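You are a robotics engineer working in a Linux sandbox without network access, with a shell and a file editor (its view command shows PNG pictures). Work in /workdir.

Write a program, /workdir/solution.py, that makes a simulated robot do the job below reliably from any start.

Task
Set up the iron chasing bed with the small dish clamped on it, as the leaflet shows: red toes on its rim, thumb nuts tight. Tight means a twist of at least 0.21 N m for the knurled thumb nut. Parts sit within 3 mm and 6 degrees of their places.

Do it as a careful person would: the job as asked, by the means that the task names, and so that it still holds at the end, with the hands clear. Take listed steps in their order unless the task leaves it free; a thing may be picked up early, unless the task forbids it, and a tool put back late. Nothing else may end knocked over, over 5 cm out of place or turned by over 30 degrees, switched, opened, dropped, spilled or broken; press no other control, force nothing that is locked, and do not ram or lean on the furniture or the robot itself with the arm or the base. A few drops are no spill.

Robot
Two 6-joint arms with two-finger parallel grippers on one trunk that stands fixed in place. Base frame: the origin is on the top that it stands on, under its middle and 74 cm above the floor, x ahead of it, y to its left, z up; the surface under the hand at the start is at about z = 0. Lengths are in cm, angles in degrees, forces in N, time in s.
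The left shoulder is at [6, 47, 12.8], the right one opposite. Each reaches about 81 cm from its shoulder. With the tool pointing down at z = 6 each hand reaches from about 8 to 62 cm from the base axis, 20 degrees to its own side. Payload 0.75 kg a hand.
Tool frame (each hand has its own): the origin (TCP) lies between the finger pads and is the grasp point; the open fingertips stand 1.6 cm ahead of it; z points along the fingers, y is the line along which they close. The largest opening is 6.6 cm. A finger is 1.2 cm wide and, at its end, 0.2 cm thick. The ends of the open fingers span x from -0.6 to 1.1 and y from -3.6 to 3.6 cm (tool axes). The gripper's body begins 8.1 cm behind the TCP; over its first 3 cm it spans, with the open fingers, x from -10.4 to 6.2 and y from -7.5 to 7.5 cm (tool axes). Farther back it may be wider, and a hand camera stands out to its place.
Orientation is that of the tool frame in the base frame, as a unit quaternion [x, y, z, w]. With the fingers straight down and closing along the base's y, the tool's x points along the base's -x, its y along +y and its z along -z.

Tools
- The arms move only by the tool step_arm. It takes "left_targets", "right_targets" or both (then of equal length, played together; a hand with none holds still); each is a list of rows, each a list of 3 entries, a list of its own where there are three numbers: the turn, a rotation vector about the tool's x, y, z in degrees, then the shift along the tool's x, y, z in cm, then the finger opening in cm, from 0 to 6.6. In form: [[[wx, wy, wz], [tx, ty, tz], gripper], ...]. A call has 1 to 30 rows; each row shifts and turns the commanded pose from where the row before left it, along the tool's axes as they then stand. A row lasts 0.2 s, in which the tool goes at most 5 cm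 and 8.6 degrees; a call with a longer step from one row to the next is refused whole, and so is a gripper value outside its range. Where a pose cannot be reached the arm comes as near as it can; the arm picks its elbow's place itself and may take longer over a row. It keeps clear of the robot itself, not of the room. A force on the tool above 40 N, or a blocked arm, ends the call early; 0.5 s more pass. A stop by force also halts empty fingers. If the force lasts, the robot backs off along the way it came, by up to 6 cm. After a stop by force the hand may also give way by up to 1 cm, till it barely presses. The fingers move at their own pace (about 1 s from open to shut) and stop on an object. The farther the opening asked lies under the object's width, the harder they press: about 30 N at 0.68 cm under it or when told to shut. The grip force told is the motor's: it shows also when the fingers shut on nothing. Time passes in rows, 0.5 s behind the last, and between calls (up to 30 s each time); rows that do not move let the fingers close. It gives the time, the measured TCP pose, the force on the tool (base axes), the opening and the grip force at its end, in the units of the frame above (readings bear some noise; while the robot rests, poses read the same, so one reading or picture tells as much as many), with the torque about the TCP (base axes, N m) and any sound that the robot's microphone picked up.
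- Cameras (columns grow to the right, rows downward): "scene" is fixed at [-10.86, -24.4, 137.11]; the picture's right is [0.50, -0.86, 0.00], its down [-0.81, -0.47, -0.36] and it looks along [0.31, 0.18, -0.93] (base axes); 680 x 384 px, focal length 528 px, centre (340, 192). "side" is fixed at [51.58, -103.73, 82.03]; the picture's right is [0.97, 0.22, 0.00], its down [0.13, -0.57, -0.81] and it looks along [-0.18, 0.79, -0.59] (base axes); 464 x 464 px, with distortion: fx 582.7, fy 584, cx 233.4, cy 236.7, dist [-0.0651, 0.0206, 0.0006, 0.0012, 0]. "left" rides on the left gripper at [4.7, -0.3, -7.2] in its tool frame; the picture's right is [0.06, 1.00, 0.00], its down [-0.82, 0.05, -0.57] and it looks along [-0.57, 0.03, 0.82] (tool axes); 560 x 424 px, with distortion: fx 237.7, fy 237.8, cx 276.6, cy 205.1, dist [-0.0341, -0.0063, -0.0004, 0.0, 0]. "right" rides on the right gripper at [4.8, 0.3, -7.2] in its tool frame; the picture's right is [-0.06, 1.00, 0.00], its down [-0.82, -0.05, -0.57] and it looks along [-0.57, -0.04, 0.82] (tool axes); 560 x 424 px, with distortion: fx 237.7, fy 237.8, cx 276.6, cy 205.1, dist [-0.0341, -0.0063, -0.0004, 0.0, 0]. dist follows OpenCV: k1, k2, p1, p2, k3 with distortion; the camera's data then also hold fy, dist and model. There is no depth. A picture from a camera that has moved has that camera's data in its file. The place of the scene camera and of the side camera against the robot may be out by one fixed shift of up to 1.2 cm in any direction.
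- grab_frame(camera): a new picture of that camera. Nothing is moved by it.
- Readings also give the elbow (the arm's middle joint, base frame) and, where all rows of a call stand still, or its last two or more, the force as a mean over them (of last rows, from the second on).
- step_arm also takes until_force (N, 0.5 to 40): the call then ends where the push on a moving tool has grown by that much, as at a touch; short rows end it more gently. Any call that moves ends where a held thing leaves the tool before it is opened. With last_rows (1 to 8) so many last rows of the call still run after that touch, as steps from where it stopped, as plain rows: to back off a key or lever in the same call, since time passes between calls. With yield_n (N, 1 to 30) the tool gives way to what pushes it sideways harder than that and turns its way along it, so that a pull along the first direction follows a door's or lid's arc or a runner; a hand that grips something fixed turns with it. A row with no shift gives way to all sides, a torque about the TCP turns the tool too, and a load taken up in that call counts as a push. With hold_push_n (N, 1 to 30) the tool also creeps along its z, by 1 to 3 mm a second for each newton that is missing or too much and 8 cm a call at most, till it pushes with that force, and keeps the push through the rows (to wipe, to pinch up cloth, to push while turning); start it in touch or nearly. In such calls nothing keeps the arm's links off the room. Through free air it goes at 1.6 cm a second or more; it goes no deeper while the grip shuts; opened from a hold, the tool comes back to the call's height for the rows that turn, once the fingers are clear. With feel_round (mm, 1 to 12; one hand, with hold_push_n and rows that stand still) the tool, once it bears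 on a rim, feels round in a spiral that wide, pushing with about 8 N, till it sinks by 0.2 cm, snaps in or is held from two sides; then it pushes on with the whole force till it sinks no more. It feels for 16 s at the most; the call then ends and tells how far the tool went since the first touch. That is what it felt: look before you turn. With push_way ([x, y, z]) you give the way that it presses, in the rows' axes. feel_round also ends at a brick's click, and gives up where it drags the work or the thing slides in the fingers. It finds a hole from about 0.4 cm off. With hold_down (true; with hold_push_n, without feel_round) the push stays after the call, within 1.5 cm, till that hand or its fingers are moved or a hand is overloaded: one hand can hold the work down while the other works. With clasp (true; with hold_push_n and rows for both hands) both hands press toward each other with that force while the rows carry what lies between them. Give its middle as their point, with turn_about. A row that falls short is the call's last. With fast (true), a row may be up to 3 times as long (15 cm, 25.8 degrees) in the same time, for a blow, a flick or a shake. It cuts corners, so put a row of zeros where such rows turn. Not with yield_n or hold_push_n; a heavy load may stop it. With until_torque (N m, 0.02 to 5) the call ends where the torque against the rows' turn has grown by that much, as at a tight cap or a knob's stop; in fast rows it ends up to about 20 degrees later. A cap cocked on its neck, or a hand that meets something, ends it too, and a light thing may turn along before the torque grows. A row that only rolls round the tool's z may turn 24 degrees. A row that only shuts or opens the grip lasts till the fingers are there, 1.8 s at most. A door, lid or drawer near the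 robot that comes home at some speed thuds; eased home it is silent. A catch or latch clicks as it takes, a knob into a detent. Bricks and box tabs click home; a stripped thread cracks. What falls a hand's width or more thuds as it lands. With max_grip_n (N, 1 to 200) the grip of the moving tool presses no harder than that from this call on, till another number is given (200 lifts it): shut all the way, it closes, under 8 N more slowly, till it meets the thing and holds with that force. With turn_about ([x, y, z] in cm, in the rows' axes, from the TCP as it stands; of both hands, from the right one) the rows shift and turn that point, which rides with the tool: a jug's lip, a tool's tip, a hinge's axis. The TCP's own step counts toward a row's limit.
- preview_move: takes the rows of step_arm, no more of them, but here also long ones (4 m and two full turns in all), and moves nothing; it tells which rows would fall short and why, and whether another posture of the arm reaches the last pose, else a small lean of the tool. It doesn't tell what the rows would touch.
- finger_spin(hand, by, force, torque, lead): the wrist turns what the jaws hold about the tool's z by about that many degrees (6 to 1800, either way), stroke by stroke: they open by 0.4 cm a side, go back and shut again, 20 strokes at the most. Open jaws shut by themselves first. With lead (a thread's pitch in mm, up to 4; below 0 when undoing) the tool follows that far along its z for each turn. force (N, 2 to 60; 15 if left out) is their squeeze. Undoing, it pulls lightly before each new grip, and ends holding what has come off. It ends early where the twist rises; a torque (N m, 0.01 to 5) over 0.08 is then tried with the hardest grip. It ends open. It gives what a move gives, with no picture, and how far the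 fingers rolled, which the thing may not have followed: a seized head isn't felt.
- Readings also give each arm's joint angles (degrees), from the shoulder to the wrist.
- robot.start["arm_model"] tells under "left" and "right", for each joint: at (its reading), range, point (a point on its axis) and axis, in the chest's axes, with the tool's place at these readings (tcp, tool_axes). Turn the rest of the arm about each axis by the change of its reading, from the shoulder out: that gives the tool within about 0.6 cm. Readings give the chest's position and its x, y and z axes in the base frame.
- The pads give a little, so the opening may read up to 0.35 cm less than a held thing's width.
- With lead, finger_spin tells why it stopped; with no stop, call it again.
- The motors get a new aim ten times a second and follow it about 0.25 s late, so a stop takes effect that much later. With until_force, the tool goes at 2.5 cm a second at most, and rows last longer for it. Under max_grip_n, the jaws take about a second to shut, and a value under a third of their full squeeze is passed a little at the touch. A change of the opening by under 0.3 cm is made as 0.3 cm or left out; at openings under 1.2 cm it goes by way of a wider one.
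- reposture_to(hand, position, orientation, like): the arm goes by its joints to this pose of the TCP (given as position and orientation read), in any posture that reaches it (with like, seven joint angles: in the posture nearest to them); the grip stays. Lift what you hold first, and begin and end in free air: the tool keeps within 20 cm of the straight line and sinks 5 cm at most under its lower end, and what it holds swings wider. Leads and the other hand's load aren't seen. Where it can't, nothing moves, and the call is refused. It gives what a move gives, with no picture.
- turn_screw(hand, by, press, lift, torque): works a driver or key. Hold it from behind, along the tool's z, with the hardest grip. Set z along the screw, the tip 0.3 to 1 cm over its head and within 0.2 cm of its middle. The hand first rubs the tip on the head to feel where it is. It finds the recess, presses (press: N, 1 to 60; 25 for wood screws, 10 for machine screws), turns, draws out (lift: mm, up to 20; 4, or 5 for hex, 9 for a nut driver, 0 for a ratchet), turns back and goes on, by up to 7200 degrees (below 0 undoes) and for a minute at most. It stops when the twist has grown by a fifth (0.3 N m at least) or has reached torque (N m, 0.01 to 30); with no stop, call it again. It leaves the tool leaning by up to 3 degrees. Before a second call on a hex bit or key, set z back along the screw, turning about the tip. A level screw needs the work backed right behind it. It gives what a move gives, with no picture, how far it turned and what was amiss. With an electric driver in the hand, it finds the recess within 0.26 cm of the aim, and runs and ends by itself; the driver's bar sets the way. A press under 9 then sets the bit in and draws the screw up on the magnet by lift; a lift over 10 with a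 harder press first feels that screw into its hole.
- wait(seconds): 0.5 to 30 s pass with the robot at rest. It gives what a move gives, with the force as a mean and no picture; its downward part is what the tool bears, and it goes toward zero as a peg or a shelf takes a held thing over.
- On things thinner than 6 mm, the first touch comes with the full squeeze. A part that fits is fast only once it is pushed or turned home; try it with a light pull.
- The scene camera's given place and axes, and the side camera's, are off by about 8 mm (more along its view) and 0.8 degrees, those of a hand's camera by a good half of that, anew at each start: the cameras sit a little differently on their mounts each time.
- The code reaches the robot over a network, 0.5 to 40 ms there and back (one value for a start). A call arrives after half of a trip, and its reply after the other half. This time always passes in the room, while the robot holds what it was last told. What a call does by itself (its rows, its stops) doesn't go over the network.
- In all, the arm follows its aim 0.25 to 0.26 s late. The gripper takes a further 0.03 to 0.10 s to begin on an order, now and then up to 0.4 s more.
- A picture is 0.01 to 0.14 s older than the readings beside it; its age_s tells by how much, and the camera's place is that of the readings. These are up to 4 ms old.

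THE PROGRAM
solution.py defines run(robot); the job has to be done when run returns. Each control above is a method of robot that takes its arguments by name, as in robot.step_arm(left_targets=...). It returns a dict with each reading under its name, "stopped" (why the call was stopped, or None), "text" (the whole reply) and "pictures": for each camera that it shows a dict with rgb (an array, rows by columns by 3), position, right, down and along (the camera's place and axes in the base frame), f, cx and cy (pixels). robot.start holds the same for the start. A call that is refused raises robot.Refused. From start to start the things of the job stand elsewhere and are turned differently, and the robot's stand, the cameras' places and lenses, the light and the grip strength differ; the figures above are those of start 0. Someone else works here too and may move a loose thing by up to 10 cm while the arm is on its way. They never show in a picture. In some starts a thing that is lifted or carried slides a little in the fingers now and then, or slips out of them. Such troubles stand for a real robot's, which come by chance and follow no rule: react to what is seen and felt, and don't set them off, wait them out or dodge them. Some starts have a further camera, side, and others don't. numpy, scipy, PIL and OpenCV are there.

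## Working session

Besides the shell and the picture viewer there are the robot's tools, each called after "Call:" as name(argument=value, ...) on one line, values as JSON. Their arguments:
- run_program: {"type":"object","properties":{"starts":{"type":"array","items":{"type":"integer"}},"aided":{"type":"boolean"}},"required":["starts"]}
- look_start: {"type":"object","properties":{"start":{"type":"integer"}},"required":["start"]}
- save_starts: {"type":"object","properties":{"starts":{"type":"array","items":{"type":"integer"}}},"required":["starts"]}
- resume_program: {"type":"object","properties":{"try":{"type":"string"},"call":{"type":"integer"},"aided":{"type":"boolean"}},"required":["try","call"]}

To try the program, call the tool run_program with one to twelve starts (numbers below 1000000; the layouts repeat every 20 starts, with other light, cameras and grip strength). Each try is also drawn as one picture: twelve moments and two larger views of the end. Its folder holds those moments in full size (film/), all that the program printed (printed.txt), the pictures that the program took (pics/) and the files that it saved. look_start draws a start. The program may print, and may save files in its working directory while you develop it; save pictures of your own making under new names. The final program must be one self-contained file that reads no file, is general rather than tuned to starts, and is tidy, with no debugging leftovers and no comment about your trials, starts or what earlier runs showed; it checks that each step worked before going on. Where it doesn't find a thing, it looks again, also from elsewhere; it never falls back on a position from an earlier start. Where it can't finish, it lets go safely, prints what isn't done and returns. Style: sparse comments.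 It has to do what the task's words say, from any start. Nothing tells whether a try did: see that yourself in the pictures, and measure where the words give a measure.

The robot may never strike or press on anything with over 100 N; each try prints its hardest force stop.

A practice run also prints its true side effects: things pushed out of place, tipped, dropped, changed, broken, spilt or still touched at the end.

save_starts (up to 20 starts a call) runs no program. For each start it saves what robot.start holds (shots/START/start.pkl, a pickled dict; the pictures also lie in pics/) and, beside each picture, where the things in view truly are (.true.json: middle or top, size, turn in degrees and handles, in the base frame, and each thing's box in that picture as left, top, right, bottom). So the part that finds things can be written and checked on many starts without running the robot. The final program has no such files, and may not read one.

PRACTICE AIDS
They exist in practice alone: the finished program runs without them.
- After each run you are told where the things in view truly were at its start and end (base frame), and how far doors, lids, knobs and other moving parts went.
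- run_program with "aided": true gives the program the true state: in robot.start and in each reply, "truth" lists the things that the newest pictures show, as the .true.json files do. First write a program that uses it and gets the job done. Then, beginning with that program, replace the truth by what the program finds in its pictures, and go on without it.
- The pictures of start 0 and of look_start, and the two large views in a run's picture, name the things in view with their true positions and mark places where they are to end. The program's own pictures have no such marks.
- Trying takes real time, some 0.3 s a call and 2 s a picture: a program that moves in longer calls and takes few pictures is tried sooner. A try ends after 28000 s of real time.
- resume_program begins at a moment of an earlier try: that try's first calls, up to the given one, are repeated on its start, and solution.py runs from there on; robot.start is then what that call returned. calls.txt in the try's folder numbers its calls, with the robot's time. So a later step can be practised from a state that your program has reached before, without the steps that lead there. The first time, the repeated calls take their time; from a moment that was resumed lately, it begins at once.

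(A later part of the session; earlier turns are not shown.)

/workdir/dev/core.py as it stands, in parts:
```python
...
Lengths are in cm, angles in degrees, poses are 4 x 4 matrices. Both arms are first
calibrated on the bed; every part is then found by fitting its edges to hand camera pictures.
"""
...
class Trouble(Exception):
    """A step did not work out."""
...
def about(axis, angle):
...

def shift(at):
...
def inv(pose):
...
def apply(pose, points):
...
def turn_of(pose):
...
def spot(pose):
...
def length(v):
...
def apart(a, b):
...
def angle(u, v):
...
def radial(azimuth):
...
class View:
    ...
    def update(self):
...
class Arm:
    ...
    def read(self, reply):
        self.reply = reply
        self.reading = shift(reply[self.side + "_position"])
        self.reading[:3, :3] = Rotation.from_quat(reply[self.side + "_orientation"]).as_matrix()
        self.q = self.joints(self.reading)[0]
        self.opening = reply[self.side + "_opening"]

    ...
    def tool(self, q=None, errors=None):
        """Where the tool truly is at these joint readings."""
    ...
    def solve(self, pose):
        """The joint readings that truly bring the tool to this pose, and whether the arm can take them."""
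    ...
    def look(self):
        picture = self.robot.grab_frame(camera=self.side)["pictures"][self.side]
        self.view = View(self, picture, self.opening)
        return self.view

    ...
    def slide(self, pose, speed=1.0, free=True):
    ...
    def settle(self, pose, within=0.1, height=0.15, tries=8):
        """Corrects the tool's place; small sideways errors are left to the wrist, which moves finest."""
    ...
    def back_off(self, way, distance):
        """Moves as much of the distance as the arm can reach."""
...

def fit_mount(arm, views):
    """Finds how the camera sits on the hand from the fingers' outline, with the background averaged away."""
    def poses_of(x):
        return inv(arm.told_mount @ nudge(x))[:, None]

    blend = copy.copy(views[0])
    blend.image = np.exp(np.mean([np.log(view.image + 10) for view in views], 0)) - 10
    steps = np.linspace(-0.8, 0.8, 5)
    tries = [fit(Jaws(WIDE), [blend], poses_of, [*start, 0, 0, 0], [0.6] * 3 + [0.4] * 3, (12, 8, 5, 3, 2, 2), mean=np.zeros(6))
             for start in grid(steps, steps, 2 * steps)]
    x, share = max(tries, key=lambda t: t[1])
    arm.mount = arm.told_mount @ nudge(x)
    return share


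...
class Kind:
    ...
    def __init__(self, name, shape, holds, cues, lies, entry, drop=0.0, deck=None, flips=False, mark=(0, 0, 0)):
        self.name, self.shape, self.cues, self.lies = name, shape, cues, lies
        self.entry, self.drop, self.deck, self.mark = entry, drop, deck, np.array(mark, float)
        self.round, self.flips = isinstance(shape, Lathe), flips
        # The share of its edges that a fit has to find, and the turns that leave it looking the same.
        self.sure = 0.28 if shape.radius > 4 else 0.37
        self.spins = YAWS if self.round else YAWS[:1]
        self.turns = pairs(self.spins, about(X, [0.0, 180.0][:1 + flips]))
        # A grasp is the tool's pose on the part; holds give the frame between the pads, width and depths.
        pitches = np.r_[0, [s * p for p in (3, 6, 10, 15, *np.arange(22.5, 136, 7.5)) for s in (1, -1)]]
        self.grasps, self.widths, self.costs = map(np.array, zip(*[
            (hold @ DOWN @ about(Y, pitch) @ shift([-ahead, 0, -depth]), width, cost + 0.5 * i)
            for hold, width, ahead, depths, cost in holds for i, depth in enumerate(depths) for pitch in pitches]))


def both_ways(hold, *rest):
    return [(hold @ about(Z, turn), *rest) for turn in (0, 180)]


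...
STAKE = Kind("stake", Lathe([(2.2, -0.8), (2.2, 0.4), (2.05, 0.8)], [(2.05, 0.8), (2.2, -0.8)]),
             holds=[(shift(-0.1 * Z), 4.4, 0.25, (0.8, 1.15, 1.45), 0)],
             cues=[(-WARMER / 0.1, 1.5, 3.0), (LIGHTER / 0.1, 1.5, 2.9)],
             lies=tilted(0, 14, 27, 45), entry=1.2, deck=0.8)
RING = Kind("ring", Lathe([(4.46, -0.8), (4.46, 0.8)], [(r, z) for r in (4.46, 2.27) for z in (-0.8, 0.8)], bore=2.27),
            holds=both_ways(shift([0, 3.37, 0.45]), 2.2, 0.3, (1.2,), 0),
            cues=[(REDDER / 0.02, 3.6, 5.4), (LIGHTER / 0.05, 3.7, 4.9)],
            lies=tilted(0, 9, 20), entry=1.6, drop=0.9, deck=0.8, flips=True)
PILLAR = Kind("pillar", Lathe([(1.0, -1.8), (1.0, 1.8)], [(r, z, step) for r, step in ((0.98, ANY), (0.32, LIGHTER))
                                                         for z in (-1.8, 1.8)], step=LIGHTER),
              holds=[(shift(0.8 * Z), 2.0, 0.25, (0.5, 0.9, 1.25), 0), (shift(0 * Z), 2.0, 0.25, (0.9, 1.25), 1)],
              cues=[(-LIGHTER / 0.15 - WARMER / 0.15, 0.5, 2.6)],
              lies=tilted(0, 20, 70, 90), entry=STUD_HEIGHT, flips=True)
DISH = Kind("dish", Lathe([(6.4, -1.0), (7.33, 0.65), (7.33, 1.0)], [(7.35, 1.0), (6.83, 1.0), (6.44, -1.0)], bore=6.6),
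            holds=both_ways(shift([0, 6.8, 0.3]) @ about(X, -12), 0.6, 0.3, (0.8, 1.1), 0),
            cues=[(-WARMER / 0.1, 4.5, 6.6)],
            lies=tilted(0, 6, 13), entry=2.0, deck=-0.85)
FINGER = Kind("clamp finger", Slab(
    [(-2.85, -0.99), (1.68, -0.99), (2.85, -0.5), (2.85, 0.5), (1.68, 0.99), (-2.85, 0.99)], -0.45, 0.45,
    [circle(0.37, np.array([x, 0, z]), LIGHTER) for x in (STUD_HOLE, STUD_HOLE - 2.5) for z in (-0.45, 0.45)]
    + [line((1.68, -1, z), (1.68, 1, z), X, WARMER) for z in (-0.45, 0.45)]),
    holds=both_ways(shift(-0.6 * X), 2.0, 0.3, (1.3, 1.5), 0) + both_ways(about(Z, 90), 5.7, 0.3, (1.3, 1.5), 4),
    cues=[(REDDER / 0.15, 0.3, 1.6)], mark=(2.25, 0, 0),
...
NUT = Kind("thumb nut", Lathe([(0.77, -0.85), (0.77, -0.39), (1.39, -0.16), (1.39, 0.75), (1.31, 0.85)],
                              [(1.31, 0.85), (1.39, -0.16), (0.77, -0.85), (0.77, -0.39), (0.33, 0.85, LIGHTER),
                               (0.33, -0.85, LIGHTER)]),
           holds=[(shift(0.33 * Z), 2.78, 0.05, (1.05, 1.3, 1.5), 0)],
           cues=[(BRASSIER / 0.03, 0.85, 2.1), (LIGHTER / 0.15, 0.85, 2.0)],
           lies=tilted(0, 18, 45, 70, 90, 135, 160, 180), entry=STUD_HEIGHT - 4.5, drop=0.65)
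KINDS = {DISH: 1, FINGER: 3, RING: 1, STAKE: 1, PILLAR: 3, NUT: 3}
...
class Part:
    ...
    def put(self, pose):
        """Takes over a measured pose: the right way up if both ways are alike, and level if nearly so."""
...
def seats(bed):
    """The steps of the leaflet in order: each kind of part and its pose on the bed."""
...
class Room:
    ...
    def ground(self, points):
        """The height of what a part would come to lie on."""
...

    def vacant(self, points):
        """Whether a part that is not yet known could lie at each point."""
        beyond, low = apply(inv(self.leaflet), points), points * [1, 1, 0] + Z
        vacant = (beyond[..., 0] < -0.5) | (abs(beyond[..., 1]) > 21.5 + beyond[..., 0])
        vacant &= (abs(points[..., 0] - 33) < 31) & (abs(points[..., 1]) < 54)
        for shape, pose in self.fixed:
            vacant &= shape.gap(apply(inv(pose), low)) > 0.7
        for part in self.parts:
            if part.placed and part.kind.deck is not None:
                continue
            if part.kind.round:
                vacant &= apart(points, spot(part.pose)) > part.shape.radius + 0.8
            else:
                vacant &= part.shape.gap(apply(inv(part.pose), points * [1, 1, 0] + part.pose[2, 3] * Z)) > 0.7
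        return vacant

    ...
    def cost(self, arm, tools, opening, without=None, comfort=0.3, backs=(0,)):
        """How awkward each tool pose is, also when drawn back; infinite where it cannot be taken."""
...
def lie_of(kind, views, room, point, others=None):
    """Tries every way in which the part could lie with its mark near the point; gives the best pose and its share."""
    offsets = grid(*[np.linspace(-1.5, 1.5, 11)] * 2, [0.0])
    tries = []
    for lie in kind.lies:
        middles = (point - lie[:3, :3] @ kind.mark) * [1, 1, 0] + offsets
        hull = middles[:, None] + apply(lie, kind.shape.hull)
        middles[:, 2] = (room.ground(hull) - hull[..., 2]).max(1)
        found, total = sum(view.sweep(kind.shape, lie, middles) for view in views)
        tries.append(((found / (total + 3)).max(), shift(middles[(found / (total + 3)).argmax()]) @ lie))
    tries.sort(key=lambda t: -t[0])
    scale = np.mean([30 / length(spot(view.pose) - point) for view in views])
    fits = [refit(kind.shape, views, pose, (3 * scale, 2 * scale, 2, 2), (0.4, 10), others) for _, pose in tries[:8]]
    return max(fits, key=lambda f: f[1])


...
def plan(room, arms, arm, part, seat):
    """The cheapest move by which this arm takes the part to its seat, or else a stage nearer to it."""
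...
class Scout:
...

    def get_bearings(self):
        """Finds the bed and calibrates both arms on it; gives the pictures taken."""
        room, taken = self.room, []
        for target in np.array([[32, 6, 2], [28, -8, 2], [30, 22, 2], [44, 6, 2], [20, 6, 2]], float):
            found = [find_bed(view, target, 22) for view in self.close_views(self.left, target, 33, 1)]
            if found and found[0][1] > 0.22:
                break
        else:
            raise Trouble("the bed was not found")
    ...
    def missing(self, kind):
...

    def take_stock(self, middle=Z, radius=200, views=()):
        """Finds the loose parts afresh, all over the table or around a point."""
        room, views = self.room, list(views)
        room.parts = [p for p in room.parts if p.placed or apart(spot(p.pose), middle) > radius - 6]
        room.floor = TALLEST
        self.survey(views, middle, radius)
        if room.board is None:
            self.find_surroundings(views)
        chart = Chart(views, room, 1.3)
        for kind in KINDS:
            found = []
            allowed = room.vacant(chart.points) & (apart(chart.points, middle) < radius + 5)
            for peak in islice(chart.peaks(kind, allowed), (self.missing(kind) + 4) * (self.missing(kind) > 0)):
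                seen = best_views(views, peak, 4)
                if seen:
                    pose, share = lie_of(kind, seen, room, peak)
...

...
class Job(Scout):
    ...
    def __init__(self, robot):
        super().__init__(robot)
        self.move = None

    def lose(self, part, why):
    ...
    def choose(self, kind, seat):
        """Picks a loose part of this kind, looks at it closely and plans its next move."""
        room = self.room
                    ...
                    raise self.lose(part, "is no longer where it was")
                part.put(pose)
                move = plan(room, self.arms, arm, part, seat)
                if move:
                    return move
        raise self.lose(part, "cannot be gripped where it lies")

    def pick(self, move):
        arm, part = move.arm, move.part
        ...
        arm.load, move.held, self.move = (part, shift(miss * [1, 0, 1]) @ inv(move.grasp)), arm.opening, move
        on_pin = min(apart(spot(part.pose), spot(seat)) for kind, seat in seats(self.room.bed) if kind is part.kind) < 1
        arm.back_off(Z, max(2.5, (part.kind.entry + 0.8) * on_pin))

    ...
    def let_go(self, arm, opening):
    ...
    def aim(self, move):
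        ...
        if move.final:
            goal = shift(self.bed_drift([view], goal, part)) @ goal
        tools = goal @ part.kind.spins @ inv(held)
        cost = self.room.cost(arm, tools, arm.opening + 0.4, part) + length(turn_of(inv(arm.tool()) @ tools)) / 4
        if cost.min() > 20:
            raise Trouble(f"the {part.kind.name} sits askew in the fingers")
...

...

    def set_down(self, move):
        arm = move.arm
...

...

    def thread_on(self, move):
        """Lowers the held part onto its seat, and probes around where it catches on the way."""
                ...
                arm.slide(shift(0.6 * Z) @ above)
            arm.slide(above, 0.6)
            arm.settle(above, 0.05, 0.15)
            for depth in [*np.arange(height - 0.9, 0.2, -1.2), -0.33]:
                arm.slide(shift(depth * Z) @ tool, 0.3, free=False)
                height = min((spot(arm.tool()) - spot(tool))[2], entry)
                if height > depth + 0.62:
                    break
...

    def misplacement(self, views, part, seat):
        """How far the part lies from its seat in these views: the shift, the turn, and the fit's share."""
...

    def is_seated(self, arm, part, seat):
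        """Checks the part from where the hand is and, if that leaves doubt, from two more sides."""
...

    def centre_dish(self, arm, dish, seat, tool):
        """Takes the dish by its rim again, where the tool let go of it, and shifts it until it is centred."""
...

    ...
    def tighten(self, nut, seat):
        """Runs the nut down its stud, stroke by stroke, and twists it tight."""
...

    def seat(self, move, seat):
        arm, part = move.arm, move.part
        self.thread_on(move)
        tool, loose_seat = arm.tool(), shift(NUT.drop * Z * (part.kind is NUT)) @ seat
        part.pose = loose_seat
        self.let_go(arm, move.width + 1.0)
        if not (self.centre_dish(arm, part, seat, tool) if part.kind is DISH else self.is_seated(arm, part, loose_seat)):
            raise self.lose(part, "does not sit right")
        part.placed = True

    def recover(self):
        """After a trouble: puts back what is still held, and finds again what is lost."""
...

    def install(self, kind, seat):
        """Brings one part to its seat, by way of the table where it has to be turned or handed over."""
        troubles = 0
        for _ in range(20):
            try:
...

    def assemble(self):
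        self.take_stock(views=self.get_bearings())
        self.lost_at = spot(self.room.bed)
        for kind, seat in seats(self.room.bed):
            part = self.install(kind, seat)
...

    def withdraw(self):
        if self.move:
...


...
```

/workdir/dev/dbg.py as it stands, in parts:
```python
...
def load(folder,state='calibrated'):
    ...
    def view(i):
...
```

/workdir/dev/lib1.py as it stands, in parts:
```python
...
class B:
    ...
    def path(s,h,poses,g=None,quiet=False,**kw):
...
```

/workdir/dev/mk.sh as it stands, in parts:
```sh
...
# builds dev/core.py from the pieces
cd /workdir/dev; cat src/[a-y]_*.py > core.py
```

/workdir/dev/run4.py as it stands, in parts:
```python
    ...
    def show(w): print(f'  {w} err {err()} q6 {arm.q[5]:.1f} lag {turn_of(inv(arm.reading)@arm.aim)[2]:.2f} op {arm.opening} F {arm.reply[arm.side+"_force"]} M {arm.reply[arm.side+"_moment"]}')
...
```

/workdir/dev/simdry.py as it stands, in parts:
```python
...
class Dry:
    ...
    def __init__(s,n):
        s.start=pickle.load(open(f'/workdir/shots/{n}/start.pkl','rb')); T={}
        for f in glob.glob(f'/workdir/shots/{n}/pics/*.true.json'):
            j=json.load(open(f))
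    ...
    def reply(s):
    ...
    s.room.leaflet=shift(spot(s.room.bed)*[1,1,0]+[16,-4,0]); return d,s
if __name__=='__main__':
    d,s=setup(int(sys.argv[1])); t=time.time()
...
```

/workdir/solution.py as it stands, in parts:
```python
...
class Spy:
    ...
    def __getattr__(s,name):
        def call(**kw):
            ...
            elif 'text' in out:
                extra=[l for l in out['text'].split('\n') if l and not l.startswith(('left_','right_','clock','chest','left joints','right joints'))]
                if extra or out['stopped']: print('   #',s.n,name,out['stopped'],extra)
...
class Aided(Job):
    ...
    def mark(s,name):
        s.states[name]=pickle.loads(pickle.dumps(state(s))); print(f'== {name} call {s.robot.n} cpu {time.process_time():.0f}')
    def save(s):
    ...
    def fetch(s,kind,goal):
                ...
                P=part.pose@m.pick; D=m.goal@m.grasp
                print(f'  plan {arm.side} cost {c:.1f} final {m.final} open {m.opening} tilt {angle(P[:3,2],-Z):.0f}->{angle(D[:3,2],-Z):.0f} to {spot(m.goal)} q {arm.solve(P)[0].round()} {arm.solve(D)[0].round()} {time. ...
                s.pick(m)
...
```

```bash
cd /workdir; df -h . | tail -1; ls runs/010_start102/pics | head -14; du -sh runs/010_start102/pics; head -5 runs/010_start102/calls.txt | cut -c1-200; python3 - <<'E'
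p='/workdir/dev/src/k_job.py'; s=open(p).read()
s=s.replace('''        super().__init__(robot)
        self.move = None
''','''        super().__init__(robot)
        self.move, self.lost_at = None, Z
''')
s=s.replace('''        self.lost_at = spot(self.room.bed)
        for kind, seat in seats''','''        for kind, seat in seats''')
s=s.replace('''        """Picks a loose part of this kind, looks at it closely and plans its next move."""''','''        """Looks closely at a loose part of this kind; gives it and its next move, if it needs one."""''')
s=s.replace('''                part.put(pose)
                move = plan(room, self.arms, arm, part, seat)
                if move:
                    return move
''','''                part.put(pose)
                if apart(spot(pose), spot(seat)) < 0.3 and kind is not DISH and self.is_seated(arm, part, kind.loose(seat)):
                    return part, None
                move = plan(room, self.arms, arm, part, seat)
                if move:
                    return part, move
''')
s=s.replace('''        cost = self.room.cost(arm, tools, arm.opening + 0.4, part) + length(turn_of(inv(arm.tool()) @ tools)) / 4
''','''        cost = self.room.cost(arm, shift(0.3 * Z) @ tools, arm.opening + 0.4, part)
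        cost += length(turn_of(inv(arm.tool()) @ tools)) / 4
''')
s=s.replace('''            arm.slide(above, 0.6)
            arm.settle(above, 0.05, 0.15)
''','''            arm.slide(above, 0.6, free=height > entry - 0.4)
            if height > entry - 0.4:
                arm.settle(above, 0.05, 0.15)
''')
s=s.replace("if height > depth + 0.62:","if height > max(depth + 0.62, min(0.45, entry / 2)):")
a=s.index("    def seat(self, move, seat):"); b=s.index("    def recover(self):")
s=s[:a]+'''    def seat(self, move, seat):
        arm, part = move.arm, move.part
        self.thread_on(move)
        tool, part.pose = arm.tool(), seat
        self.let_go(arm, move.width + 1.0)
        if not (self.centre_dish(arm, part, seat, tool) if part.kind is DISH else self.is_seated(arm, part, seat)):
            raise self.lose(part, "does not sit right")

'''+s[b:]
a=s.index("        troubles = 0\n"); b=s.index("    def assemble(self):")
s=s[:a]+'''        troubles = []
        while len(troubles) < 20 and sum(troubles) < 9:
            try:
                if any(troubles[-1:]):
                    self.recover()
                part, move = self.choose(kind, seat)
                if move:
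                    self.pick(move)
                    self.seat(move, kind.loose(seat)) if move.final else self.set_down(move)
                if not move or move.final:
                    part.pose, part.placed = kind.loose(seat), True
                    return part
                troubles.append(False)
            except Trouble as trouble:
                print(trouble)
                troubles.append(True)
        raise Trouble(f"a {kind.name} could not be put in place")

'''+s[b:]
s=s.replace('''        on_pin = min(apart(spot(part.pose), spot(seat)) for kind, seat in seats(self.room.bed) if kind is part.kind) < 1
        arm.back_off(Z, max(2.5, (part.kind.entry + 0.8) * on_pin))''','''        on_pin = bool(self.room.seats_near(part.kind, spot(part.pose), 1))
        arm.back_off(Z, max(2.5, (part.kind.entry + 0.8) * on_pin))''')
open(p,'w').write(s)

p='/workdir/dev/src/f_parts.py'; s=open(p).read()
s=s.replace('''for pitch in pitches]))
''','''for pitch in pitches]))

    def loose(self, seat):
        """Where the part comes to rest when it is let go: a nut stays at the start of its thread."""
        return shift(self.drop * Z) @ seat if self is NUT else seat
''')
open(p,'w').write(s)
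p='/workdir/dev/src/g_room.py'; s=open(p).read()
s=s.replace('''    def vacant(self, points):''','''    def seats_near(self, kind, point, within):
        return [seat for each, seat in seats(self.bed) if each is kind and apart(spot(seat), point) < within]

    def vacant(self, points):''')
open(p,'w').write(s)
p='/workdir/dev/src/h_find.py'; s=open(p).read()
s=s.replace('''    tries.sort(key=lambda t: -t[0])
''','''    starts = [pose for _, pose in sorted(tries, key=lambda t: -t[0])[:8]]
    for seat in room.seats_near(kind, point, 3.5):
        starts += [shift(height * Z) @ seat for height in np.arange(0, kind.entry + 0.3, 0.4)]
''')
s=s.replace("others) for _, pose in tries[:8]]","others) for pose in starts]")
open(p,'w').write(s)
p='/workdir/dev/src/j_scout.py'; s=open(p).read()
s=s.replace('''        for kind in KINDS:
            found = []
            allowed = room.vacant(chart.points) & (apart(chart.points, middle) < radius + 5)
            for peak in islice(chart.peaks(kind, allowed), (self.missing(kind) + 4) * (self.missing(kind) > 0)):
''','''        for kind in filter(self.missing, KINDS):
            allowed = room.vacant(chart.points) & (apart(chart.points, middle) < radius + 5)
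            found, peaks = [], list(islice(chart.peaks(kind, allowed), self.missing(kind) + 4))
            for peak in peaks + [spot(seat) for seat in room.seats_near(kind, middle, 3)]:
''')
open(p,'w').write(s)
E
cat > dev/hook2.py <<'E'


# ================================================================ dev hook
import pickle,time,sys,traceback
np.set_printoptions(precision=2,suppress=True,linewidth=190)
NAMES={'stake':STAKE,'ring':RING,'pillar':PILLAR,'dish':DISH,'finger':FINGER,'nut':NUT}
class Spy:
    def __init__(s,r): s.r=r; s.start=r.start; s.Refused=r.Refused; s.n=0; s.pics=[]; s.truth=r.start.get('truth'); s.tag=[]; s.job=None
    def __getattr__(s,name):
        def call(**kw):
            s.n+=1; out=getattr(s.r,name)(**kw)
            if name=='grab_frame':
                c=kw['camera']; a=getattr(s.job,c); s.truth=out.get('truth'); p=dict(out['pictures'][c]); p['rgb']=None
                s.pics.append(dict(n=s.n,tag='/'.join(s.tag),cam=c,pic=p,truth=s.truth,reply={c+'_opening':a.opening},load=(a.load[0].kind.name,a.load[1]) if a.load else None))
            elif out['stopped']: print('   #',s.n,out['stopped'][:110])
            else:
                extra=[l for l in out['text'].split('\n') if l and not l.startswith(('left_','right_','clock','chest','left joints','right joints'))]
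                if extra: print('   #',s.n,extra)
            return out
        return call
def state(job):
    r=job.room
    return dict(arms=[{k:v for k,v in a.__dict__.items() if k not in('robot','load','view')} for a in job.arms],bed=r.bed,board=r.board,leaflet=r.leaflet,hw=r.sheet.half_width,
        parts=[(p.kind.name,p.pose,p.placed) for p in r.parts],n=job.robot.n,tb=job.tb,busy=job.busy.side)
def restore(job,st):
    for a,d in zip(job.arms,st['arms']): a.__dict__.update(d)
    r=job.room; r.floor=0; r.bed,r.board,r.leaflet=st['bed'],st['board'],st['leaflet']; r.sheet.half_width=st['hw']; job.tb=st['tb']; job.robot.n=st['n']; job.busy=getattr(job,st['busy']); r.parts=[]
    for n,pose,placed in st['parts']:
        p=Part([k for k in KINDS if k.name==n][0],pose); p.pose=pose; p.placed=placed; r.parts.append(p)
JOB=None
def logged(owner,name,show=None):
    glob=isinstance(owner,dict); f=owner[name] if glob else getattr(owner,name)
    def g(*a,**k):
        JOB.robot.tag.append(name)
        try: out=f(*a,**k)
        finally: JOB.robot.tag.pop()
        if show:
            try: text=show(out,*a,**k)
            except Exception as e: text=repr(e)
            if text: print(f'  {JOB.robot.n} {name}',text)
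        return out
    owner.__setitem__(name,g) if glob else setattr(owner,name,g)
def vs_truth(kind,pose):
    s=JOB; T=[t for t in s.robot.truth or [] if NAMES.get(t['name'].split()[-1]) is kind]
    if not T or s.tb is None: return f'tilt {angle(pose[:3,2],Z):.0f}'
    t=min(T,key=lambda t:length(spot(s.world(t))-spot(pose))); return f'T{spot(pose)-spot(s.world(t))} tilt {angle(pose[:3,2],Z):.0f}/{t["tilt"]}'
def brief(o,job,kind,seat):
    part,m=o
    if not m: return 'already seated'
    P=part.pose@m.pick; D=m.goal@m.grasp
    return f'{kind.name} {m.arm.side} cost {m.cost:.1f} final {m.final} open {m.opening:.1f} tilt {angle(P[:3,2],-Z):.0f}->{angle(D[:3,2],-Z):.0f} from {spot(part.pose)} to {spot(m.goal)} q {m.arm.solve(D)[0].round()}'
G=globals()
logged(G,'calibrate',lambda o,arm,*a:f'{arm.side} {o[1]:.2f} {arm.errors[:6]} {spot(o[0])}')
logged(G,'fit_mount',lambda o,*a:f'{o:.2f}')
logged(G,'lie_of',lambda o,kind,views,*a:f'{kind.name} {spot(o[0])} sh {o[1]:.2f} {vs_truth(kind,o[0])}' if 'examine' in JOB.robot.tag else None)
logged(G,'in_hand',lambda o,view,part,held:f'sh {o[1]:.2f} d {spot(o[0])-spot(held)} {turn_of(o[0]@inv(held)).round(1)} op {view.opening} {vs_truth(part.kind,view.arm.tool()@o[0])}')
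logged(G,'refit',lambda o,shape,views,pose,*a:f'sh {o[1]:.2f} d {spot(o[0])-spot(pose)}' if JOB.robot.tag[-1:] in(['pick'],['tighten'],['bed_drift']) else None)
logged(Scout,'take_stock',lambda o,job,*a,**k:f'missing {[(k.name,job.missing(k)) for k in KINDS if job.missing(k)]} cpu {time.process_time():.0f}')
for n in('examine','search','survey','get_bearings'): logged(Scout,n)
for n in('aim','bed_drift','thread_on','set_down','recover','tighten','centre_dish','is_seated'): logged(Job,n)
logged(Job,'choose',brief)
logged(Job,'pick',lambda o,job,m:f'held {m.held} F {m.arm.reply[m.arm.side+"_finger_force"]}')
logged(Job,'misplacement',lambda o,job,views,part,seat:f'{len(views)} off {o[0]} turn {o[1]:.1f} sh {o[2]:.2f} seat-{vs_truth(part.kind,seat)}')
logged(Job,'twist',lambda o,job,arm:f'{o} {arm.reply[arm.side+"_moment"]} q6 {arm.q[5]:.0f}')
logged(Arm,'slide',lambda o,arm,pose,*a,**k:f'miss {spot(arm.tool())-spot(pose)} z {arm.tool()[2,3]:.2f}' if JOB.robot.tag[-1:]==['thread_on'] else None)
logged(Arm,'roll',lambda o,arm,by,*a,**k:f'stopped at q6 {arm.q[5]:.0f}' if o else None)
class Dev(Job):
    def __init__(s,robot):
        global JOB
        JOB=s; s.tb=None; s.robot=robot; robot.job=s; Job.__init__(s,robot); s.states={}; s.step=0
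        b=[t for t in robot.truth or [] if 'bed' in t['name']]
        if b: s.tb=(np.array(b[0]['centre']),b[0]['yaw'])
    def mark(s,name):
        s.states[name]=pickle.loads(pickle.dumps(state(s))); print(f'== {name} call {s.robot.n} cpu {time.process_time():.0f}')
    def world(s,t):
        c,yaw=s.tb; d=(turn_of(s.room.bed)[2]-(yaw+90)+60)%120-60
        return shift(spot(s.room.bed)*[1,1,0])@about(Z,d)@shift(np.array(t['centre'])-c*[1,1,0])@about(Z,t['yaw'])
    def install(s,kind,seat):
        s.mark(f'{sum(p.placed for p in s.room.parts)}'); return Job.install(s,kind,seat)
def run(robot):
    spy=Spy(robot); steps=None
    if RESUME:
        L=pickle.load(open(f'/workdir/runs/{RESUME[0]}/log.pkl','rb')); spy.start=L['start']
    job=Dev(spy)
    def rest():
        restore(job,L['states'][RESUME[1]]); [setattr(a,'view',a.look()) for a in job.arms]
        all_seats=seats; job.take_stock0=job.take_stock
        for kind,seat in seats(job.room.bed)[int(RESUME[1]):]: job.complete(kind,seat)
    for step in(rest if RESUME else job.assemble,job.withdraw):
        try: step()
        except Trouble as e: print('NOT FINISHED',e)
        except Exception: traceback.print_exc(file=sys.stdout)
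    job.mark('end'); pickle.dump(dict(pics=spy.pics,states=job.states,start=dict(spy.start)),open('log.pkl','wb'))
E
python3 - <<'E'
p='/workdir/dev/src/k_job.py'; s=open(p).read()
a=s.index("    def assemble(self):"); b=s.index("    def withdraw(self):")
s=s[:a]+'''    def complete(self, kind, seat):
        part = self.install(kind, seat)
        if kind is NUT:
            self.tighten(part, seat)
            part.pose = seat
            if not self.is_seated(self.busy, part, seat):
                print("a thumb nut has stopped short of its clamp finger")

    def assemble(self):
        self.take_stock(views=self.get_bearings())
        for kind, seat in seats(self.room.bed):
            self.complete(kind, seat)

'''+s[b:]
open(p,'w').write(s)
E
cat > dev/build.sh <<'E'
#!/bin/bash
# dev build: build.sh [folder state]
cd /workdir; dev/mk.sh; cat dev/core.py dev/hook2.py > solution.py
if [ -n "$1" ]; then echo "RESUME=('$1','$2')" >> solution.py; else echo "RESUME=None" >> solution.py; fi
python3 -c "import solution"
E
chmod +x dev/build.sh; dev/build.sh
cat > dev/dryplan.py <<'E'
"plans all moves on true layouts with perfect arms"
import sys,types,pickle,json,glob,time; sys.path.insert(0,'/workdir/dev')
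from core import *
np.set_printoptions(precision=1,suppress=True,linewidth=190)
NAMES={'stake':STAKE,'ring':RING,'pillar':PILLAR,'dish':DISH,'finger':FINGER,'nut':NUT}
def setup(n):
    r=types.SimpleNamespace(start=pickle.load(open(f'/workdir/shots/{n}/start.pkl','rb'))); T={}
    for f in glob.glob(f'/workdir/shots/{n}/pics/*.true.json'):
        j=json.load(open(f))
        for t in (j if isinstance(j,list) else j.get('things',j)): T[t['name'],tuple(t['centre'])]=t
    job=Job(r); room=job.room; room.floor=0
    for t in T.values():
        P=shift(t['centre'])@about(Z,t['yaw'])
        if 'bed' in t['name']: room.bed=shift([*t['centre'][:2],2.8])@about(Z,(t['yaw']+90+60)%120-60)
        if 'board' in t['name']: room.board=shift(-.5*Z)@P@about(Z,90)
        if 'leaflet' in t['name']: room.leaflet=shift([t['centre'][0]-9.9,t['centre'][1],0])@about(Z,t['yaw']+90); room.sheet.half_width=21.6
    for t in T.values():
        k=NAMES.get(t['name'].split()[-1])
        if k:
            C=[shift(t['centre'])@about(radial(a),t['tilt'])@about(Z,t['yaw']) for a in range(0,360,10)]
            if t['tilt']==90: C=[shift(t['centre'])@about(Z,t['yaw']+a)@about(X,90) for a in(0,90,180,270)]
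            def sunk(P): h=apply(P,k.shape.hull); return (room.ground(h)-h[:,2]).max()
            room.parts.append(Part(k,min(C,key=lambda P:round(sunk(P),1))))
    return job
if __name__=='__main__':
  for n in map(int,sys.argv[1:]):
    job=setup(n); room=job.room; print('layout',n,spot(room.bed),len(room.parts)); t0=time.time()
    for kind,seat in seats(room.bed):
        loose=[p for p in room.parts if p.kind is kind and not p.placed]
        if not loose: continue
        part=min(loose,key=lambda p:apart(spot(p.pose),spot(seat))); out=f'  {kind.name} {spot(part.pose)} t{angle(part.pose[:3,2],Z):.0f}:'; big=False
        for _ in range(5):
            m=min(filter(None,[plan(room,job.arms,a,part,seat) for a in job.arms]),key=lambda m:m.cost,default=None)
            if not m: out+=' NO PLAN'; big=True; break
            P=part.pose@m.pick; D=m.goal@m.grasp; big|=m.cost>5
            out+=f' | {m.arm.side} {m.cost:.1f} {angle(P[:3,2],-Z):.0f}->{angle(D[:3,2],-Z):.0f}'+(f' q3 {m.arm.solve(D)[0][2]:.0f}' if m.final else f' to {spot(m.goal)}'); part.put(m.goal)
            if m.final: break
        if big: print(out)
        part.placed=True; part.pose=seat
    print('  t',round(time.time()-t0))
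E
export OMP_NUM_THREADS=1 OPENBLAS_NUM_THREADS=1; time (python3 dev/dryplan.py 0 1 2 3 4 5 6 7 8 9 > /tmp/o0 2>&1 & python3 dev/dryplan.py 10 11 12 13 14 15 16 17 18 19 > /tmp/o1 2>&1; wait); cat /tmp/o0 /tmp/o1
```

```text
/dev/vda        252G  3.0G   79G   4% /
000_left.json
000_left.png
000_right.json
000_right.png
000_scene.json
000_scene.png
000_side.json
000_side.png
003_left.json
003_left.png
006_left.json
006_left.png
008_left.json
008_left.png
18M	runs/010_start102/pics
1 2.8 s step_arm
2 4.7 s step_arm
3 4.7 s grab_frame
4 7.0 s step_arm
5 7.0 s grab_frame
layout 0 [40.9 30.8  2.8] 12
  stake [ 36.2 -28.8   1.8] t0: | right 10.0 0->0 to [27.  -1.5  1.8] | left 1.0 0->0 q3 96
  ring [ 44.5 -18.    1.8] t0: | right 8.8 0->0 to [30.   0.   1.8] | left 1.4 0->0 q3 96
  pillar [17.4 -3.4  0.9] t90: | right 19.1 38->53 to [16.5 -3.   1.8] | left 0.1 0->0 q3 105
  dish [40.9 30.8  2. ] t0: NO PLAN
  clamp finger [ 33.3 -21.3   1.5] t0: | right 9.4 0->0 to [27.  -1.5  1.4] | left 1.0 0->0 q3 66
  clamp finger [ 47.6 -29.9   1.5] t0: | right 9.8 0->0 to [30.   0.   1.4] | left 1.0 0->0 q3 101
  clamp finger [ 43.5 -35.3   1.5] t0: | right 9.8 0->0 to [28.5 -1.5  1.4] | left 0.9 0->0 q3 103
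  thumb nut [ 25.6 -19.1   1.9] t0: | right 8.6 0->0 to [16.5 -4.5  0.8] | left 0.0 0->0 q3 69
  thumb nut [ 26.4 -24.4   1.9] t0: | right 8.7 0->0 to [16.5 -4.5  0.8] | left 0.0 0->0 q3 98
  thumb nut [ 19.6 -33.5   0.9] t0: | right 9.2 6->6 to [13.5 -6.   0.8] | left 0.0 0->0 q3 101
  t 53
layout 1 [41.2 33.4  2.8] 12
  stake [ 27.3 -34.1   1.8] t0: | right 10.0 0->0 to [24.  -3.   1.8] | left 1.0 0->0 q3 98
  ring [ 42.6 -18.4   1.8] t0: | right 8.7 0->0 to [30.   0.   1.8] | left 1.4 0->0 q3 96
  dish [41.2 33.4  2. ] t0: NO PLAN
  clamp finger [ 28.5 -15.5   1.5] t0: | left 8.0 23->23 q3 105
  clamp finger [ 30.8 -23.1   1.5] t0: | right 9.3 0->0 to [24.  -3.   1.4] | left 1.7 0->0 q3 115
  clamp finger [ 38.1 -34.5   1.5] t0: | right 10.0 0->0 to [24.  -3.   1.4] | left 1.4 0->0 q3 77
  thumb nut [ 13.4 -17.7   0.9] t0: | right 8.5 0->0 to [19.5 -4.5  1.9] | left 0.0 0->0 q3 111
  thumb nut [ 12.  -32.3   0.9] t0: | right 9.9 15->15 to [19.5 -4.5  1.9] | left 0.0 0->0 q3 77
  t 42
layout 2 [27.3 32.2  2.8] 12
  stake [ 42.6 -36.5   1.5] t22: | right 11.1 13->10 to [28.5 -1.5  1.8] | left 1.0 0->0 q3 123
  ring [ 39.5 -18.    1.8] t0: | right 8.7 0->0 to [28.5 -1.5  1.8] | left 1.4 0->0 q3 123
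  pillar [12.5 -1.6  0.9] t90: | right 19.3 38->53 to [19.5 -1.5  2.8] | left 0.2 0->0 q3 121
  dish [27.3 32.2  2. ] t0: NO PLAN
  clamp finger [ 27.4 -20.    1.5] t0: | right 9.3 0->0 to [24.  -3.   1.4] | left 1.7 0->0 q3 101
  clamp finger [ 32.5 -29.    1.5] t0: | right 9.6 0->0 to [24.  -3.   1.4] | left 1.2 3->3 q3 134
  clamp finger [ 46.9 -29.4   0.9] t34: | right 15.3 24->10 to [28.5 -1.5  1.4] | left 1.0 0->0 q3 119
  thumb nut [ 19.7 -22.6   1.9] t0: | right 8.6 0->0 to [19.5 -4.5  1.9] | left 0.0 0->0 q3 129
  thumb nut [ 18.1 -36.9   1.3] t90: | right 19.4 38->53 to [19.5 -4.5  1.9] | left 0.0 0->0 q3 117
  t 52
layout 3 [39.5 41.2  2.8] 12
  stake [ 45.1 -22.5   1.8] t0: | right 9.9 0->0 to [30.   0.   1.8] | left 1.0 0->0 q3 106
  ring [ 44.9 -13.    1.8] t0: | right 8.7 0->0 to [30.   0.   1.8] | left 1.4 0->0 q3 105
  pillar [18.5 26.7  0.9] t90: | left 19.4 45->45 to [25.5 22.5  2.8] | left 0.0 0->0 q3 121
  pillar [19.2 14.4  0.9] t90: | left 19.5 45->45 to [18.  15.   1.8] | left 0.1 0->0 q3 102
  dish [39.5 41.2  2. ] t0: NO PLAN
  clamp finger [ 34.4 -17.3   1.5] t0: | right 9.1 0->0 to [28.5 -1.5  1.4] | left 1.1 0->0 q3 83
  clamp finger [ 33.8 -23.5   1.5] t0: | right 9.4 0->0 to [27.  -1.5  1.4] | left 0.8 0->0 q3 120
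  clamp finger [ 39.6 -29.7   1.5] t0: | right 9.6 0->0 to [28.5 -1.5  1.4] | left 1.2 0->0 q3 99
  thumb nut [ 18.9 -28.6   0.9] t0: | right 8.8 0->0 to [13.5 -6.   0.8] | left 0.0 0->0 q3 117
  thumb nut [ 26.6 -29.7   1.9] t0: | right 8.9 0->0 to [18.  -4.5  0.8] | left 0.0 0->0 q3 98
  t 51
layout 4 [41.7 37.5  2.8] 12
  ring [ 45.1 -12.8   1.8] t0: | right 8.7 0->0 to [31.5  0.   1.8] | left 1.4 0->0 q3 99
  dish [41.7 37.5  2. ] t0: NO PLAN
  clamp finger [ 46.  -22.3   1.5] t0: | right 9.5 0->0 to [30.   0.   1.4] | left 1.0 0->0 q3 75
  clamp finger [ 35.1 -25.    1.5] t0: | right 9.4 0->0 to [27.  -1.5  1.4] | left 1.1 0->0 q3 114
  clamp finger [ 39.2 -29.3   1.5] t0: | right 9.5 0->0 to [28.5 -1.5  1.4] | left 0.9 0->0 q3 93
  thumb nut [ 17.1 -20.7   0.9] t180: | right 31.3 45->45 to [25.5 -3.   2.4] | right 17.8 45->45 to [25.5 -3.   1.9] | left 0.0 0->0 q3 111
  thumb nut [ 27.1 -30.7   1.9] t0: | right 8.9 0->0 to [18.  -4.5  0.8] | left 0.0 0->0 q3 92
  t 48
layout 5 [37.  29.7  2.8] 12
  stake [ 45.2 -33.1   1.5] t22: | right 11.1 12->10 to [30.   0.   1.8] | left 1.0 0->0 q3 103
  ring [ 39.7 -13.5   1.8] t0: | right 8.6 0->0 to [28.5  1.5  1.8] | left 1.4 0->0 q3 101
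  dish [37.  29.7  2. ] t0: NO PLAN
  clamp finger [ 28.9 -12.3   1.5] t0: | left 6.1 15->15 q3 86
  clamp finger [ 28.3 -22.7   1.5] t0: | right 9.5 0->0 to [27.  -1.5  1.4] | left 1.1 0->0 q3 116
  clamp finger [ 31.4 -30.6   1.5] t0: | right 9.8 0->0 to [27.  -1.5  1.4] | left 1.2 0->0 q3 98
  thumb nut [11.9  2.5  0.9] t180: | left 37.8 45->45 to [21.  10.5  2.4] | left 17.9 45->45 to [21.  10.5  1.9] | left 0.0 0->0 q3 80
  t 44
layout 6 [42.9 44.6  2.8] 12
  stake [ 49.3 -21.3   1.8] t0: | right 10.0 0->0 to [30.   0.   1.8] | left 1.0 0->0 q3 99
  ring [ 44.3 -10.7   1.8] t0: | right 8.6 0->0 to [31.5  0.   1.8] | left 1.4 0->0 q3 99
  dish [42.9 44.6  2. ] t0: NO PLAN
  clamp finger [ 41.9 -19.1   1.5] t0: | right 9.4 0->0 to [30.   0.   1.4] | left 2.5 15->15 q3 97
  clamp finger [ 37.  -26.    1.5] t0: | right 9.4 0->0 to [28.5 -1.5  1.4] | left 0.8 0->0 q3 114
  thumb nut [ 27.4 -21.1   1.9] t0: | right 8.6 0->0 to [25.5 -3.   1.9] | left 0.6 10->10 q3 89
  thumb nut [ 25.2 -27.2   1.9] t0: | right 8.8 0->0 to [16.5 -4.5  0.8] | left 0.0 0->0 q3 111
  t 42
layout 7 [31.5 31.6  2.8] 12
  stake [ 43.9 -26.6   1.8] t0: | right 10.0 0->0 to [28.5 -1.5  1.8] | left 1.0 0->0 q3 115
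  ring [ 39.5 -18.    1.8] t0: | right 8.7 0->0 to [30.   0.   1.8] | left 1.4 0->0 q3 114
  dish [31.5 31.6  2. ] t0: NO PLAN
  clamp finger [ 27.5 -21.3   1.5] t0: | right 9.3 0->0 to [25.5 -3.   1.4] | left 1.1 0->0 q3 94
  clamp finger [ 31.6 -29.7   1.5] t0: | right 9.8 0->0 to [25.5 -3.   1.4] | left 0.8 0->0 q3 128
  clamp finger [ 42.  -36.2   1.3] t16: | right 13.7 24->10 to [28.5 -1.5  1.4] | left 0.9 0->0 q3 108
  thumb nut [ 24.  -29.7   1.9] t0: | right 8.9 0->0 to [19.5 -4.5  1.9] | left 0.0 0->0 q3 107
  t 42
layout 8 [36.5 39.2  2.8] 12
  stake [ 45.  -28.6   1.8] t0: | right 10.1 0->0 to [28.5 -1.5  1.8] | left 1.0 0->0 q3 112
  ring [ 39.9 -16.2   1.8] t0: | right 8.6 0->0 to [30.   0.   1.8] | left 1.4 0->0 q3 111
  dish [36.5 39.2  2. ] t0: NO PLAN
  clamp finger [ 27.6 -25.1   1.5] t0: | right 9.6 0->0 to [24.  -3.   1.4] | left 1.0 0->0 q3 108
  clamp finger [ 35.2 -33.6   1.5] t0: | right 9.6 0->0 to [24.  -3.   1.4] | left 0.6 0->0 q3 123
  thumb nut [ 22.4 -15.2   1.9] t0: | right 8.4 0->0 to [21.  -4.5  1.9] | left 0.0 0->0 q3 90
  thumb nut [ 24.5 -31.6   1.9] t0: | right 8.9 0->0 to [21.  -4.5  1.9] | left 0.0 0->0 q3 106
  thumb nut [ 16.8 -35.1   1. ] t13: | right 10.5 14->15 to [21.  -4.5  1.9] | left 0.0 0->0 q3 119
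  t 47
layout 9 [40.7 33.2  2.8] 12
  stake [ 47.1 -28.2   1.4] t21: | right 11.1 13->10 to [30.   0.   1.8] | left 1.0 0->0 q3 99
  ring [ 39.5 -18.    1.8] t0: | right 8.7 0->0 to [30.   0.   1.8] | left 1.4 0->0 q3 97
  dish [40.7 33.2  2. ] t0: NO PLAN
  clamp finger [ 28.4 -15.5   1.5] t0: | left 8.3 23->23 q3 78
  clamp finger [ 27.1 -20.    1.5] t0: | right 9.3 0->0 to [24.  -3.   1.4] | left 1.2 0->0 q3 110
  clamp finger [ 35.6 -33.1   1.5] t0: | right 9.6 0->0 to [24.  -3.   1.4] | left 0.9 0->0 q3 99
  thumb nut [ 10.5 -17.2   0.9] t0: | right 8.5 0->0 to [19.5 -4.5  1.9] | left 0.0 0->0 q3 73
  thumb nut [ 19.5 -30.8   1.9] t0: | right 9.0 6->6 to [19.5 -4.5  1.9] | left 0.0 0->0 q3 106
  thumb nut [ 14.4 -35.3   0.9] t0: | right 11.1 23->23 to [19.5 -4.5  1.9] | left 0.0 0->0 q3 97
  t 51
layout 10 [32.9 31.2  2.8] 12
  ring [ 39.5 -18.    1.8] t0: | right 8.7 0->0 to [30.   0.   1.8] | left 1.4 0->0 q3 112
  dish [32.9 31.2  2. ] t0: NO PLAN
  clamp finger [ 47.2 -26.5   1.1] t16: | right 10.7 13->6 to [30.   0.   1.4] | left 1.0 0->0 q3 88
  clamp finger [ 36.7 -29.    1.5] t0: | right 9.7 0->0 to [24.  -3.   1.4] | left 0.6 0->0 q3 122
  clamp finger [ 36.6 -35.8   1.3] t25: | right 12.8 23->6 to [24.  -3.   1.4] | left 0.9 0->0 q3 110
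  thumb nut [ 16.9 -19.6   1.9] t0: | right 8.5 0->0 to [19.5 -4.5  1.9] | left 0.0 0->0 q3 119
  thumb nut [ 13.7 -29.8   0.9] t0: | right 9.3 10->10 to [19.5 -4.5  1.9] | left 0.0 0->0 q3 108
  t 46
layout 11 [40.6 42.9  2.8] 12
  stake [ 51.  -24.7   1.8] t0: | right 10.3 0->0 to [16.5 -4.5  0.8] | left 1.0 0->0 q3 104
  ring [45.5 -8.8  1.8] t0: | left 8.8 23->23 q3 86
  pillar [18.6 26.4  0.9] t90: | left 19.2 38->53 to [25.5 22.5  2.8] | left 0.0 0->0 q3 119
  dish [40.6 42.9  2. ] t0: NO PLAN
  clamp finger [ 40.7 -19.1   1.5] t0: | right 9.5 0->0 to [30.   0.   1.4] | left 0.8 0->0 q3 118
  clamp finger [ 38.5 -25.9   1.5] t0: | right 9.5 0->0 to [30.   0.   1.4] | left 1.0 0->0 q3 98
  thumb nut [ 15.6 -23.4   0.9] t0: | right 8.6 0->0 to [13.5 -6.   0.8] | left 0.0 0->0 q3 97
  t 40
layout 12 [38.1 36.7  2.8] 12
  ring [46.  -9.4  1.8] t0: | right 8.6 0->0 to [31.5  0.   1.8] | left 1.4 0->0 q3 106
  dish [38.1 36.7  2. ] t0: NO PLAN
  clamp finger [ 47.1 -20.4   1.5] t0: | right 9.5 0->0 to [30.   0.   1.4] | left 1.1 0->0 q3 90
  clamp finger [ 35.1 -24.4   1.5] t0: | right 9.4 0->0 to [30.   0.   1.4] | left 1.0 0->0 q3 123
  clamp finger [ 45.5 -26.3   1.2] t17: | right 10.7 14->6 to [30.   0.   1.4] | left 1.1 0->0 q3 92
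  thumb nut [ 16.5 -21.    0.9] t0: | right 8.5 0->0 to [13.5 -6.   0.8] | left 0.0 0->0 q3 119
  thumb nut [ 27.8 -29.8   0.9] t180: | right 31.6 45->45 to [24.  -3.   2.4] | right 17.7 45->45 to [24.  -3.   1.9] | left 0.0 0->0 q3 92
  t 44
layout 13 [36.  39.4  2.8] 12
  stake [ 36.2 -19.3   1.8] t0: | right 9.7 0->0 to [28.5 -1.5  1.8] | left 1.0 0->0 q3 113
  ring [ 38.8 -10.4   1.8] t0: | left 7.4 15->15 q3 100
  dish [36.  39.4  2. ] t0: NO PLAN
  clamp finger [ 30.5 -28.6   1.1] t19: | right 11.3 18->3 to [24.  -3.   1.4] | left 0.5 0->0 q3 128
  clamp finger [ 38.  -28.3   1.3] t19: | right 10.8 15->6 to [28.5 -1.5  1.4] | left 0.8 0->0 q3 97
  thumb nut [ 13.2 -18.4   0.9] t0: | right 8.7 0->0 to [19.5 -4.5  1.9] | left 0.0 0->0 q3 124
  thumb nut [ 17.8 -26.4   1.9] t0: | right 8.7 0->0 to [19.5 -4.5  1.9] | left 0.0 0->0 q3 98
  t 41
layout 14 [32.9 32.   2.8] 12
  stake [ 30.1 -33.7   1.8] t0: | right 10.0 0->0 to [24.  -3.   1.8] | left 1.0 0->0 q3 113
  ring [ 40.3 -18.    1.8] t0: | right 8.7 0->0 to [30.   0.   1.8] | left 1.4 0->0 q3 113
  dish [32.9 32.   2. ] t0: NO PLAN
  clamp finger [ 29.2 -15.7   1.5] t0: | left 8.6 23->23 q3 93
  clamp finger [ 29.4 -28.7   1.5] t0: | right 9.5 0->0 to [24.  -3.   1.4] | left 0.7 0->0 q3 120
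  clamp finger [ 44.6 -35.5   1.5] t0: | right 9.8 0->0 to [28.5 -1.5  1.4] | left 1.1 3->3 q3 115
  thumb nut [ 20.6 -22.9   1.9] t0: | right 8.6 0->0 to [21.  -4.5  1.9] | left 0.0 0->0 q3 112
  t 43
layout 15 [36.5 25.8  2.8] 12
  stake [ 45.9 -34.4   1.8] t0: | right 10.3 0->0 to [28.5 -1.5  1.8] | left 1.0 0->0 q3 99
  ring [ 40.5 -17.3   1.8] t0: | right 8.7 0->0 to [30.   0.   1.8] | left 1.4 0->0 q3 99
  dish [36.5 25.8  2. ] t0: NO PLAN
  clamp finger [ 30.1 -18.6   1.5] t0: | right 9.3 0->0 to [24.  -3.   1.4] | left 1.6 0->0 q3 72
  clamp finger [ 46.7 -26.7   1.5] t0: | right 9.7 0->0 to [30.   0.   1.4] | left 1.1 0->0 q3 97
  clamp finger [ 38.6 -30.9   1.5] t0: | right 9.7 0->0 to [24.  -3.   1.4] | left 1.3 0->0 q3 112
  thumb nut [ 17.2 -28.3   1.9] t0: | right 8.8 3->3 to [13.5 -6.   0.8] | left 0.0 0->0 q3 108
  t 49
layout 16 [42.1 38.3  2.8] 12
  stake [ 50.6 -21.9   1.8] t0: | right 10.0 0->0 to [30.   0.   1.8] | left 1.0 0->0 q3 99
  ring [ 44.5 -13.    1.8] t0: | right 8.7 0->0 to [30.   0.   1.8] | left 1.4 0->0 q3 99
  dish [42.1 38.3  2. ] t0: NO PLAN
  clamp finger [ 36.1 -25.8   1.5] t0: | right 9.5 0->0 to [28.5 -1.5  1.4] | left 0.7 0->0 q3 116
  clamp finger [ 40.3 -31.8   0.5] t0: | right 13.8 0->0 to [28.5 -1.5  1.4] | left 1.2 0->0 q3 85
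  thumb nut [19.3  4.8  1.3] t90: | left 19.1 38->53 to [25.5  4.5  1.9] | left 0.0 0->0 q3 81
  thumb nut [ 25.9 -21.2   1.9] t0: | right 8.6 0->0 to [16.5 -4.5  0.8] | left 0.0 0->0 q3 112
  thumb nut [ 23.8 -27.4   1.9] t0: | right 8.8 0->0 to [16.5 -4.5  0.8] | left 0.0 0->0 q3 85
  t 42
layout 17 [42.3 35.7  2.8] 12
  stake [ 48.4 -31.2   1.5] t25: | right 11.2 10->15 to [30.   0.   1.8] | left 1.0 0->0 q3 97
  ring [ 44.5 -13.    1.8] t0: | right 9.0 0->0 to [31.5  1.5  1.8] | left 1.4 0->0 q3 96
  dish [42.3 35.7  2. ] t0: NO PLAN
  clamp finger [ 32.6 -11.3   1.5] t0: | left 7.3 15->15 q3 69
  clamp finger [ 36.8 -23.2   1.5] t0: | right 9.4 0->0 to [30.   0.   1.4] | left 1.2 0->0 q3 105
  clamp finger [ 36.3 -30.1   1.5] t0: | right 9.9 0->0 to [30.   0.   1.4] | left 1.2 0->0 q3 102
  thumb nut [ 17.  -15.6   0.9] t0: | right 8.4 0->0 to [13.5 -6.   0.8] | left 0.0 0->0 q3 99
  t 39
layout 18 [39.9 34.4  2.8] 12
  stake [ 40.6 -24.5   1.8] t0: | right 9.9 0->0 to [28.5 -1.5  1.8] | left 1.0 0->0 q3 101
  ring [ 44.7 -13.1   1.8] t0: | right 8.7 0->0 to [31.5  0.   1.8] | left 1.4 0->0 q3 100
  dish [39.9 34.4  2. ] t0: NO PLAN
  clamp finger [ 32.9 -22.4   1.5] t0: | right 9.3 0->0 to [28.5 -1.5  1.4] | left 1.2 0->0 q3 90
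  clamp finger [ 33.6 -30.5   1.5] t0: | right 9.6 0->0 to [27.  -1.5  1.4] | left 0.7 0->0 q3 118
  clamp finger [ 49.4 -31.    1.3] t19: | right 15.0 17->3 to [30.   0.   1.4] | left 0.6 0->0 q3 80
  thumb nut [ 16.8 -28.1   0.9] t0: | right 8.8 3->3 to [13.5 -6.   0.8] | left 0.0 0->0 q3 81
  t 39
layout 19 [37.5 34.7  2.8] 12
  stake [ 34.9 -35.3   1.8] t0: | right 10.1 0->0 to [24.  -3.   1.8] | left 1.0 0->0 q3 107
  ring [ 39.5 -18.    1.8] t0: | right 8.7 0->0 to [30.   0.   1.8] | left 1.4 0->0 q3 106
  dish [37.5 34.7  2. ] t0: NO PLAN
  clamp finger [ 27.3 -15.4   1.5] t0: | left 7.8 23->23 q3 102
  clamp finger [ 29.8 -27.8   1.5] t0: | right 9.4 0->0 to [24.  -3.   1.4] | left 0.5 0->0 q3 122
  clamp finger [ 27.9 -35.7   1.4] t20: | right 11.3 18->3 to [24.  -3.   1.4] | left 1.2 0->0 q3 94
  thumb nut [ 13.9 -27.7   0.9] t0: | right 9.0 6->6 to [19.5 -4.5  1.9] | left 0.0 0->0 q3 119
  thumb nut [ 16.7 -33.4   1.9] t0: | right 9.9 15->15 to [19.5 -4.5  1.9] | left 0.0 0->0 q3 93
  t 47
real	7m53.831s
user	14m30.507s
sys	0m28.125s
```

```bash
cd /workdir; sed -i "s/'bed' in t/'chasing bed' in t/" dev/dryplan.py dev/hook2.py; dev/build.sh; export OMP_NUM_THREADS=1 OPENBLAS_NUM_THREADS=1; (nohup nice python3 -u dev/dryplan.py $(seq 0 19) > /tmp/dry.txt 2>&1 &) ; echo ok
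```

```text
ok
```

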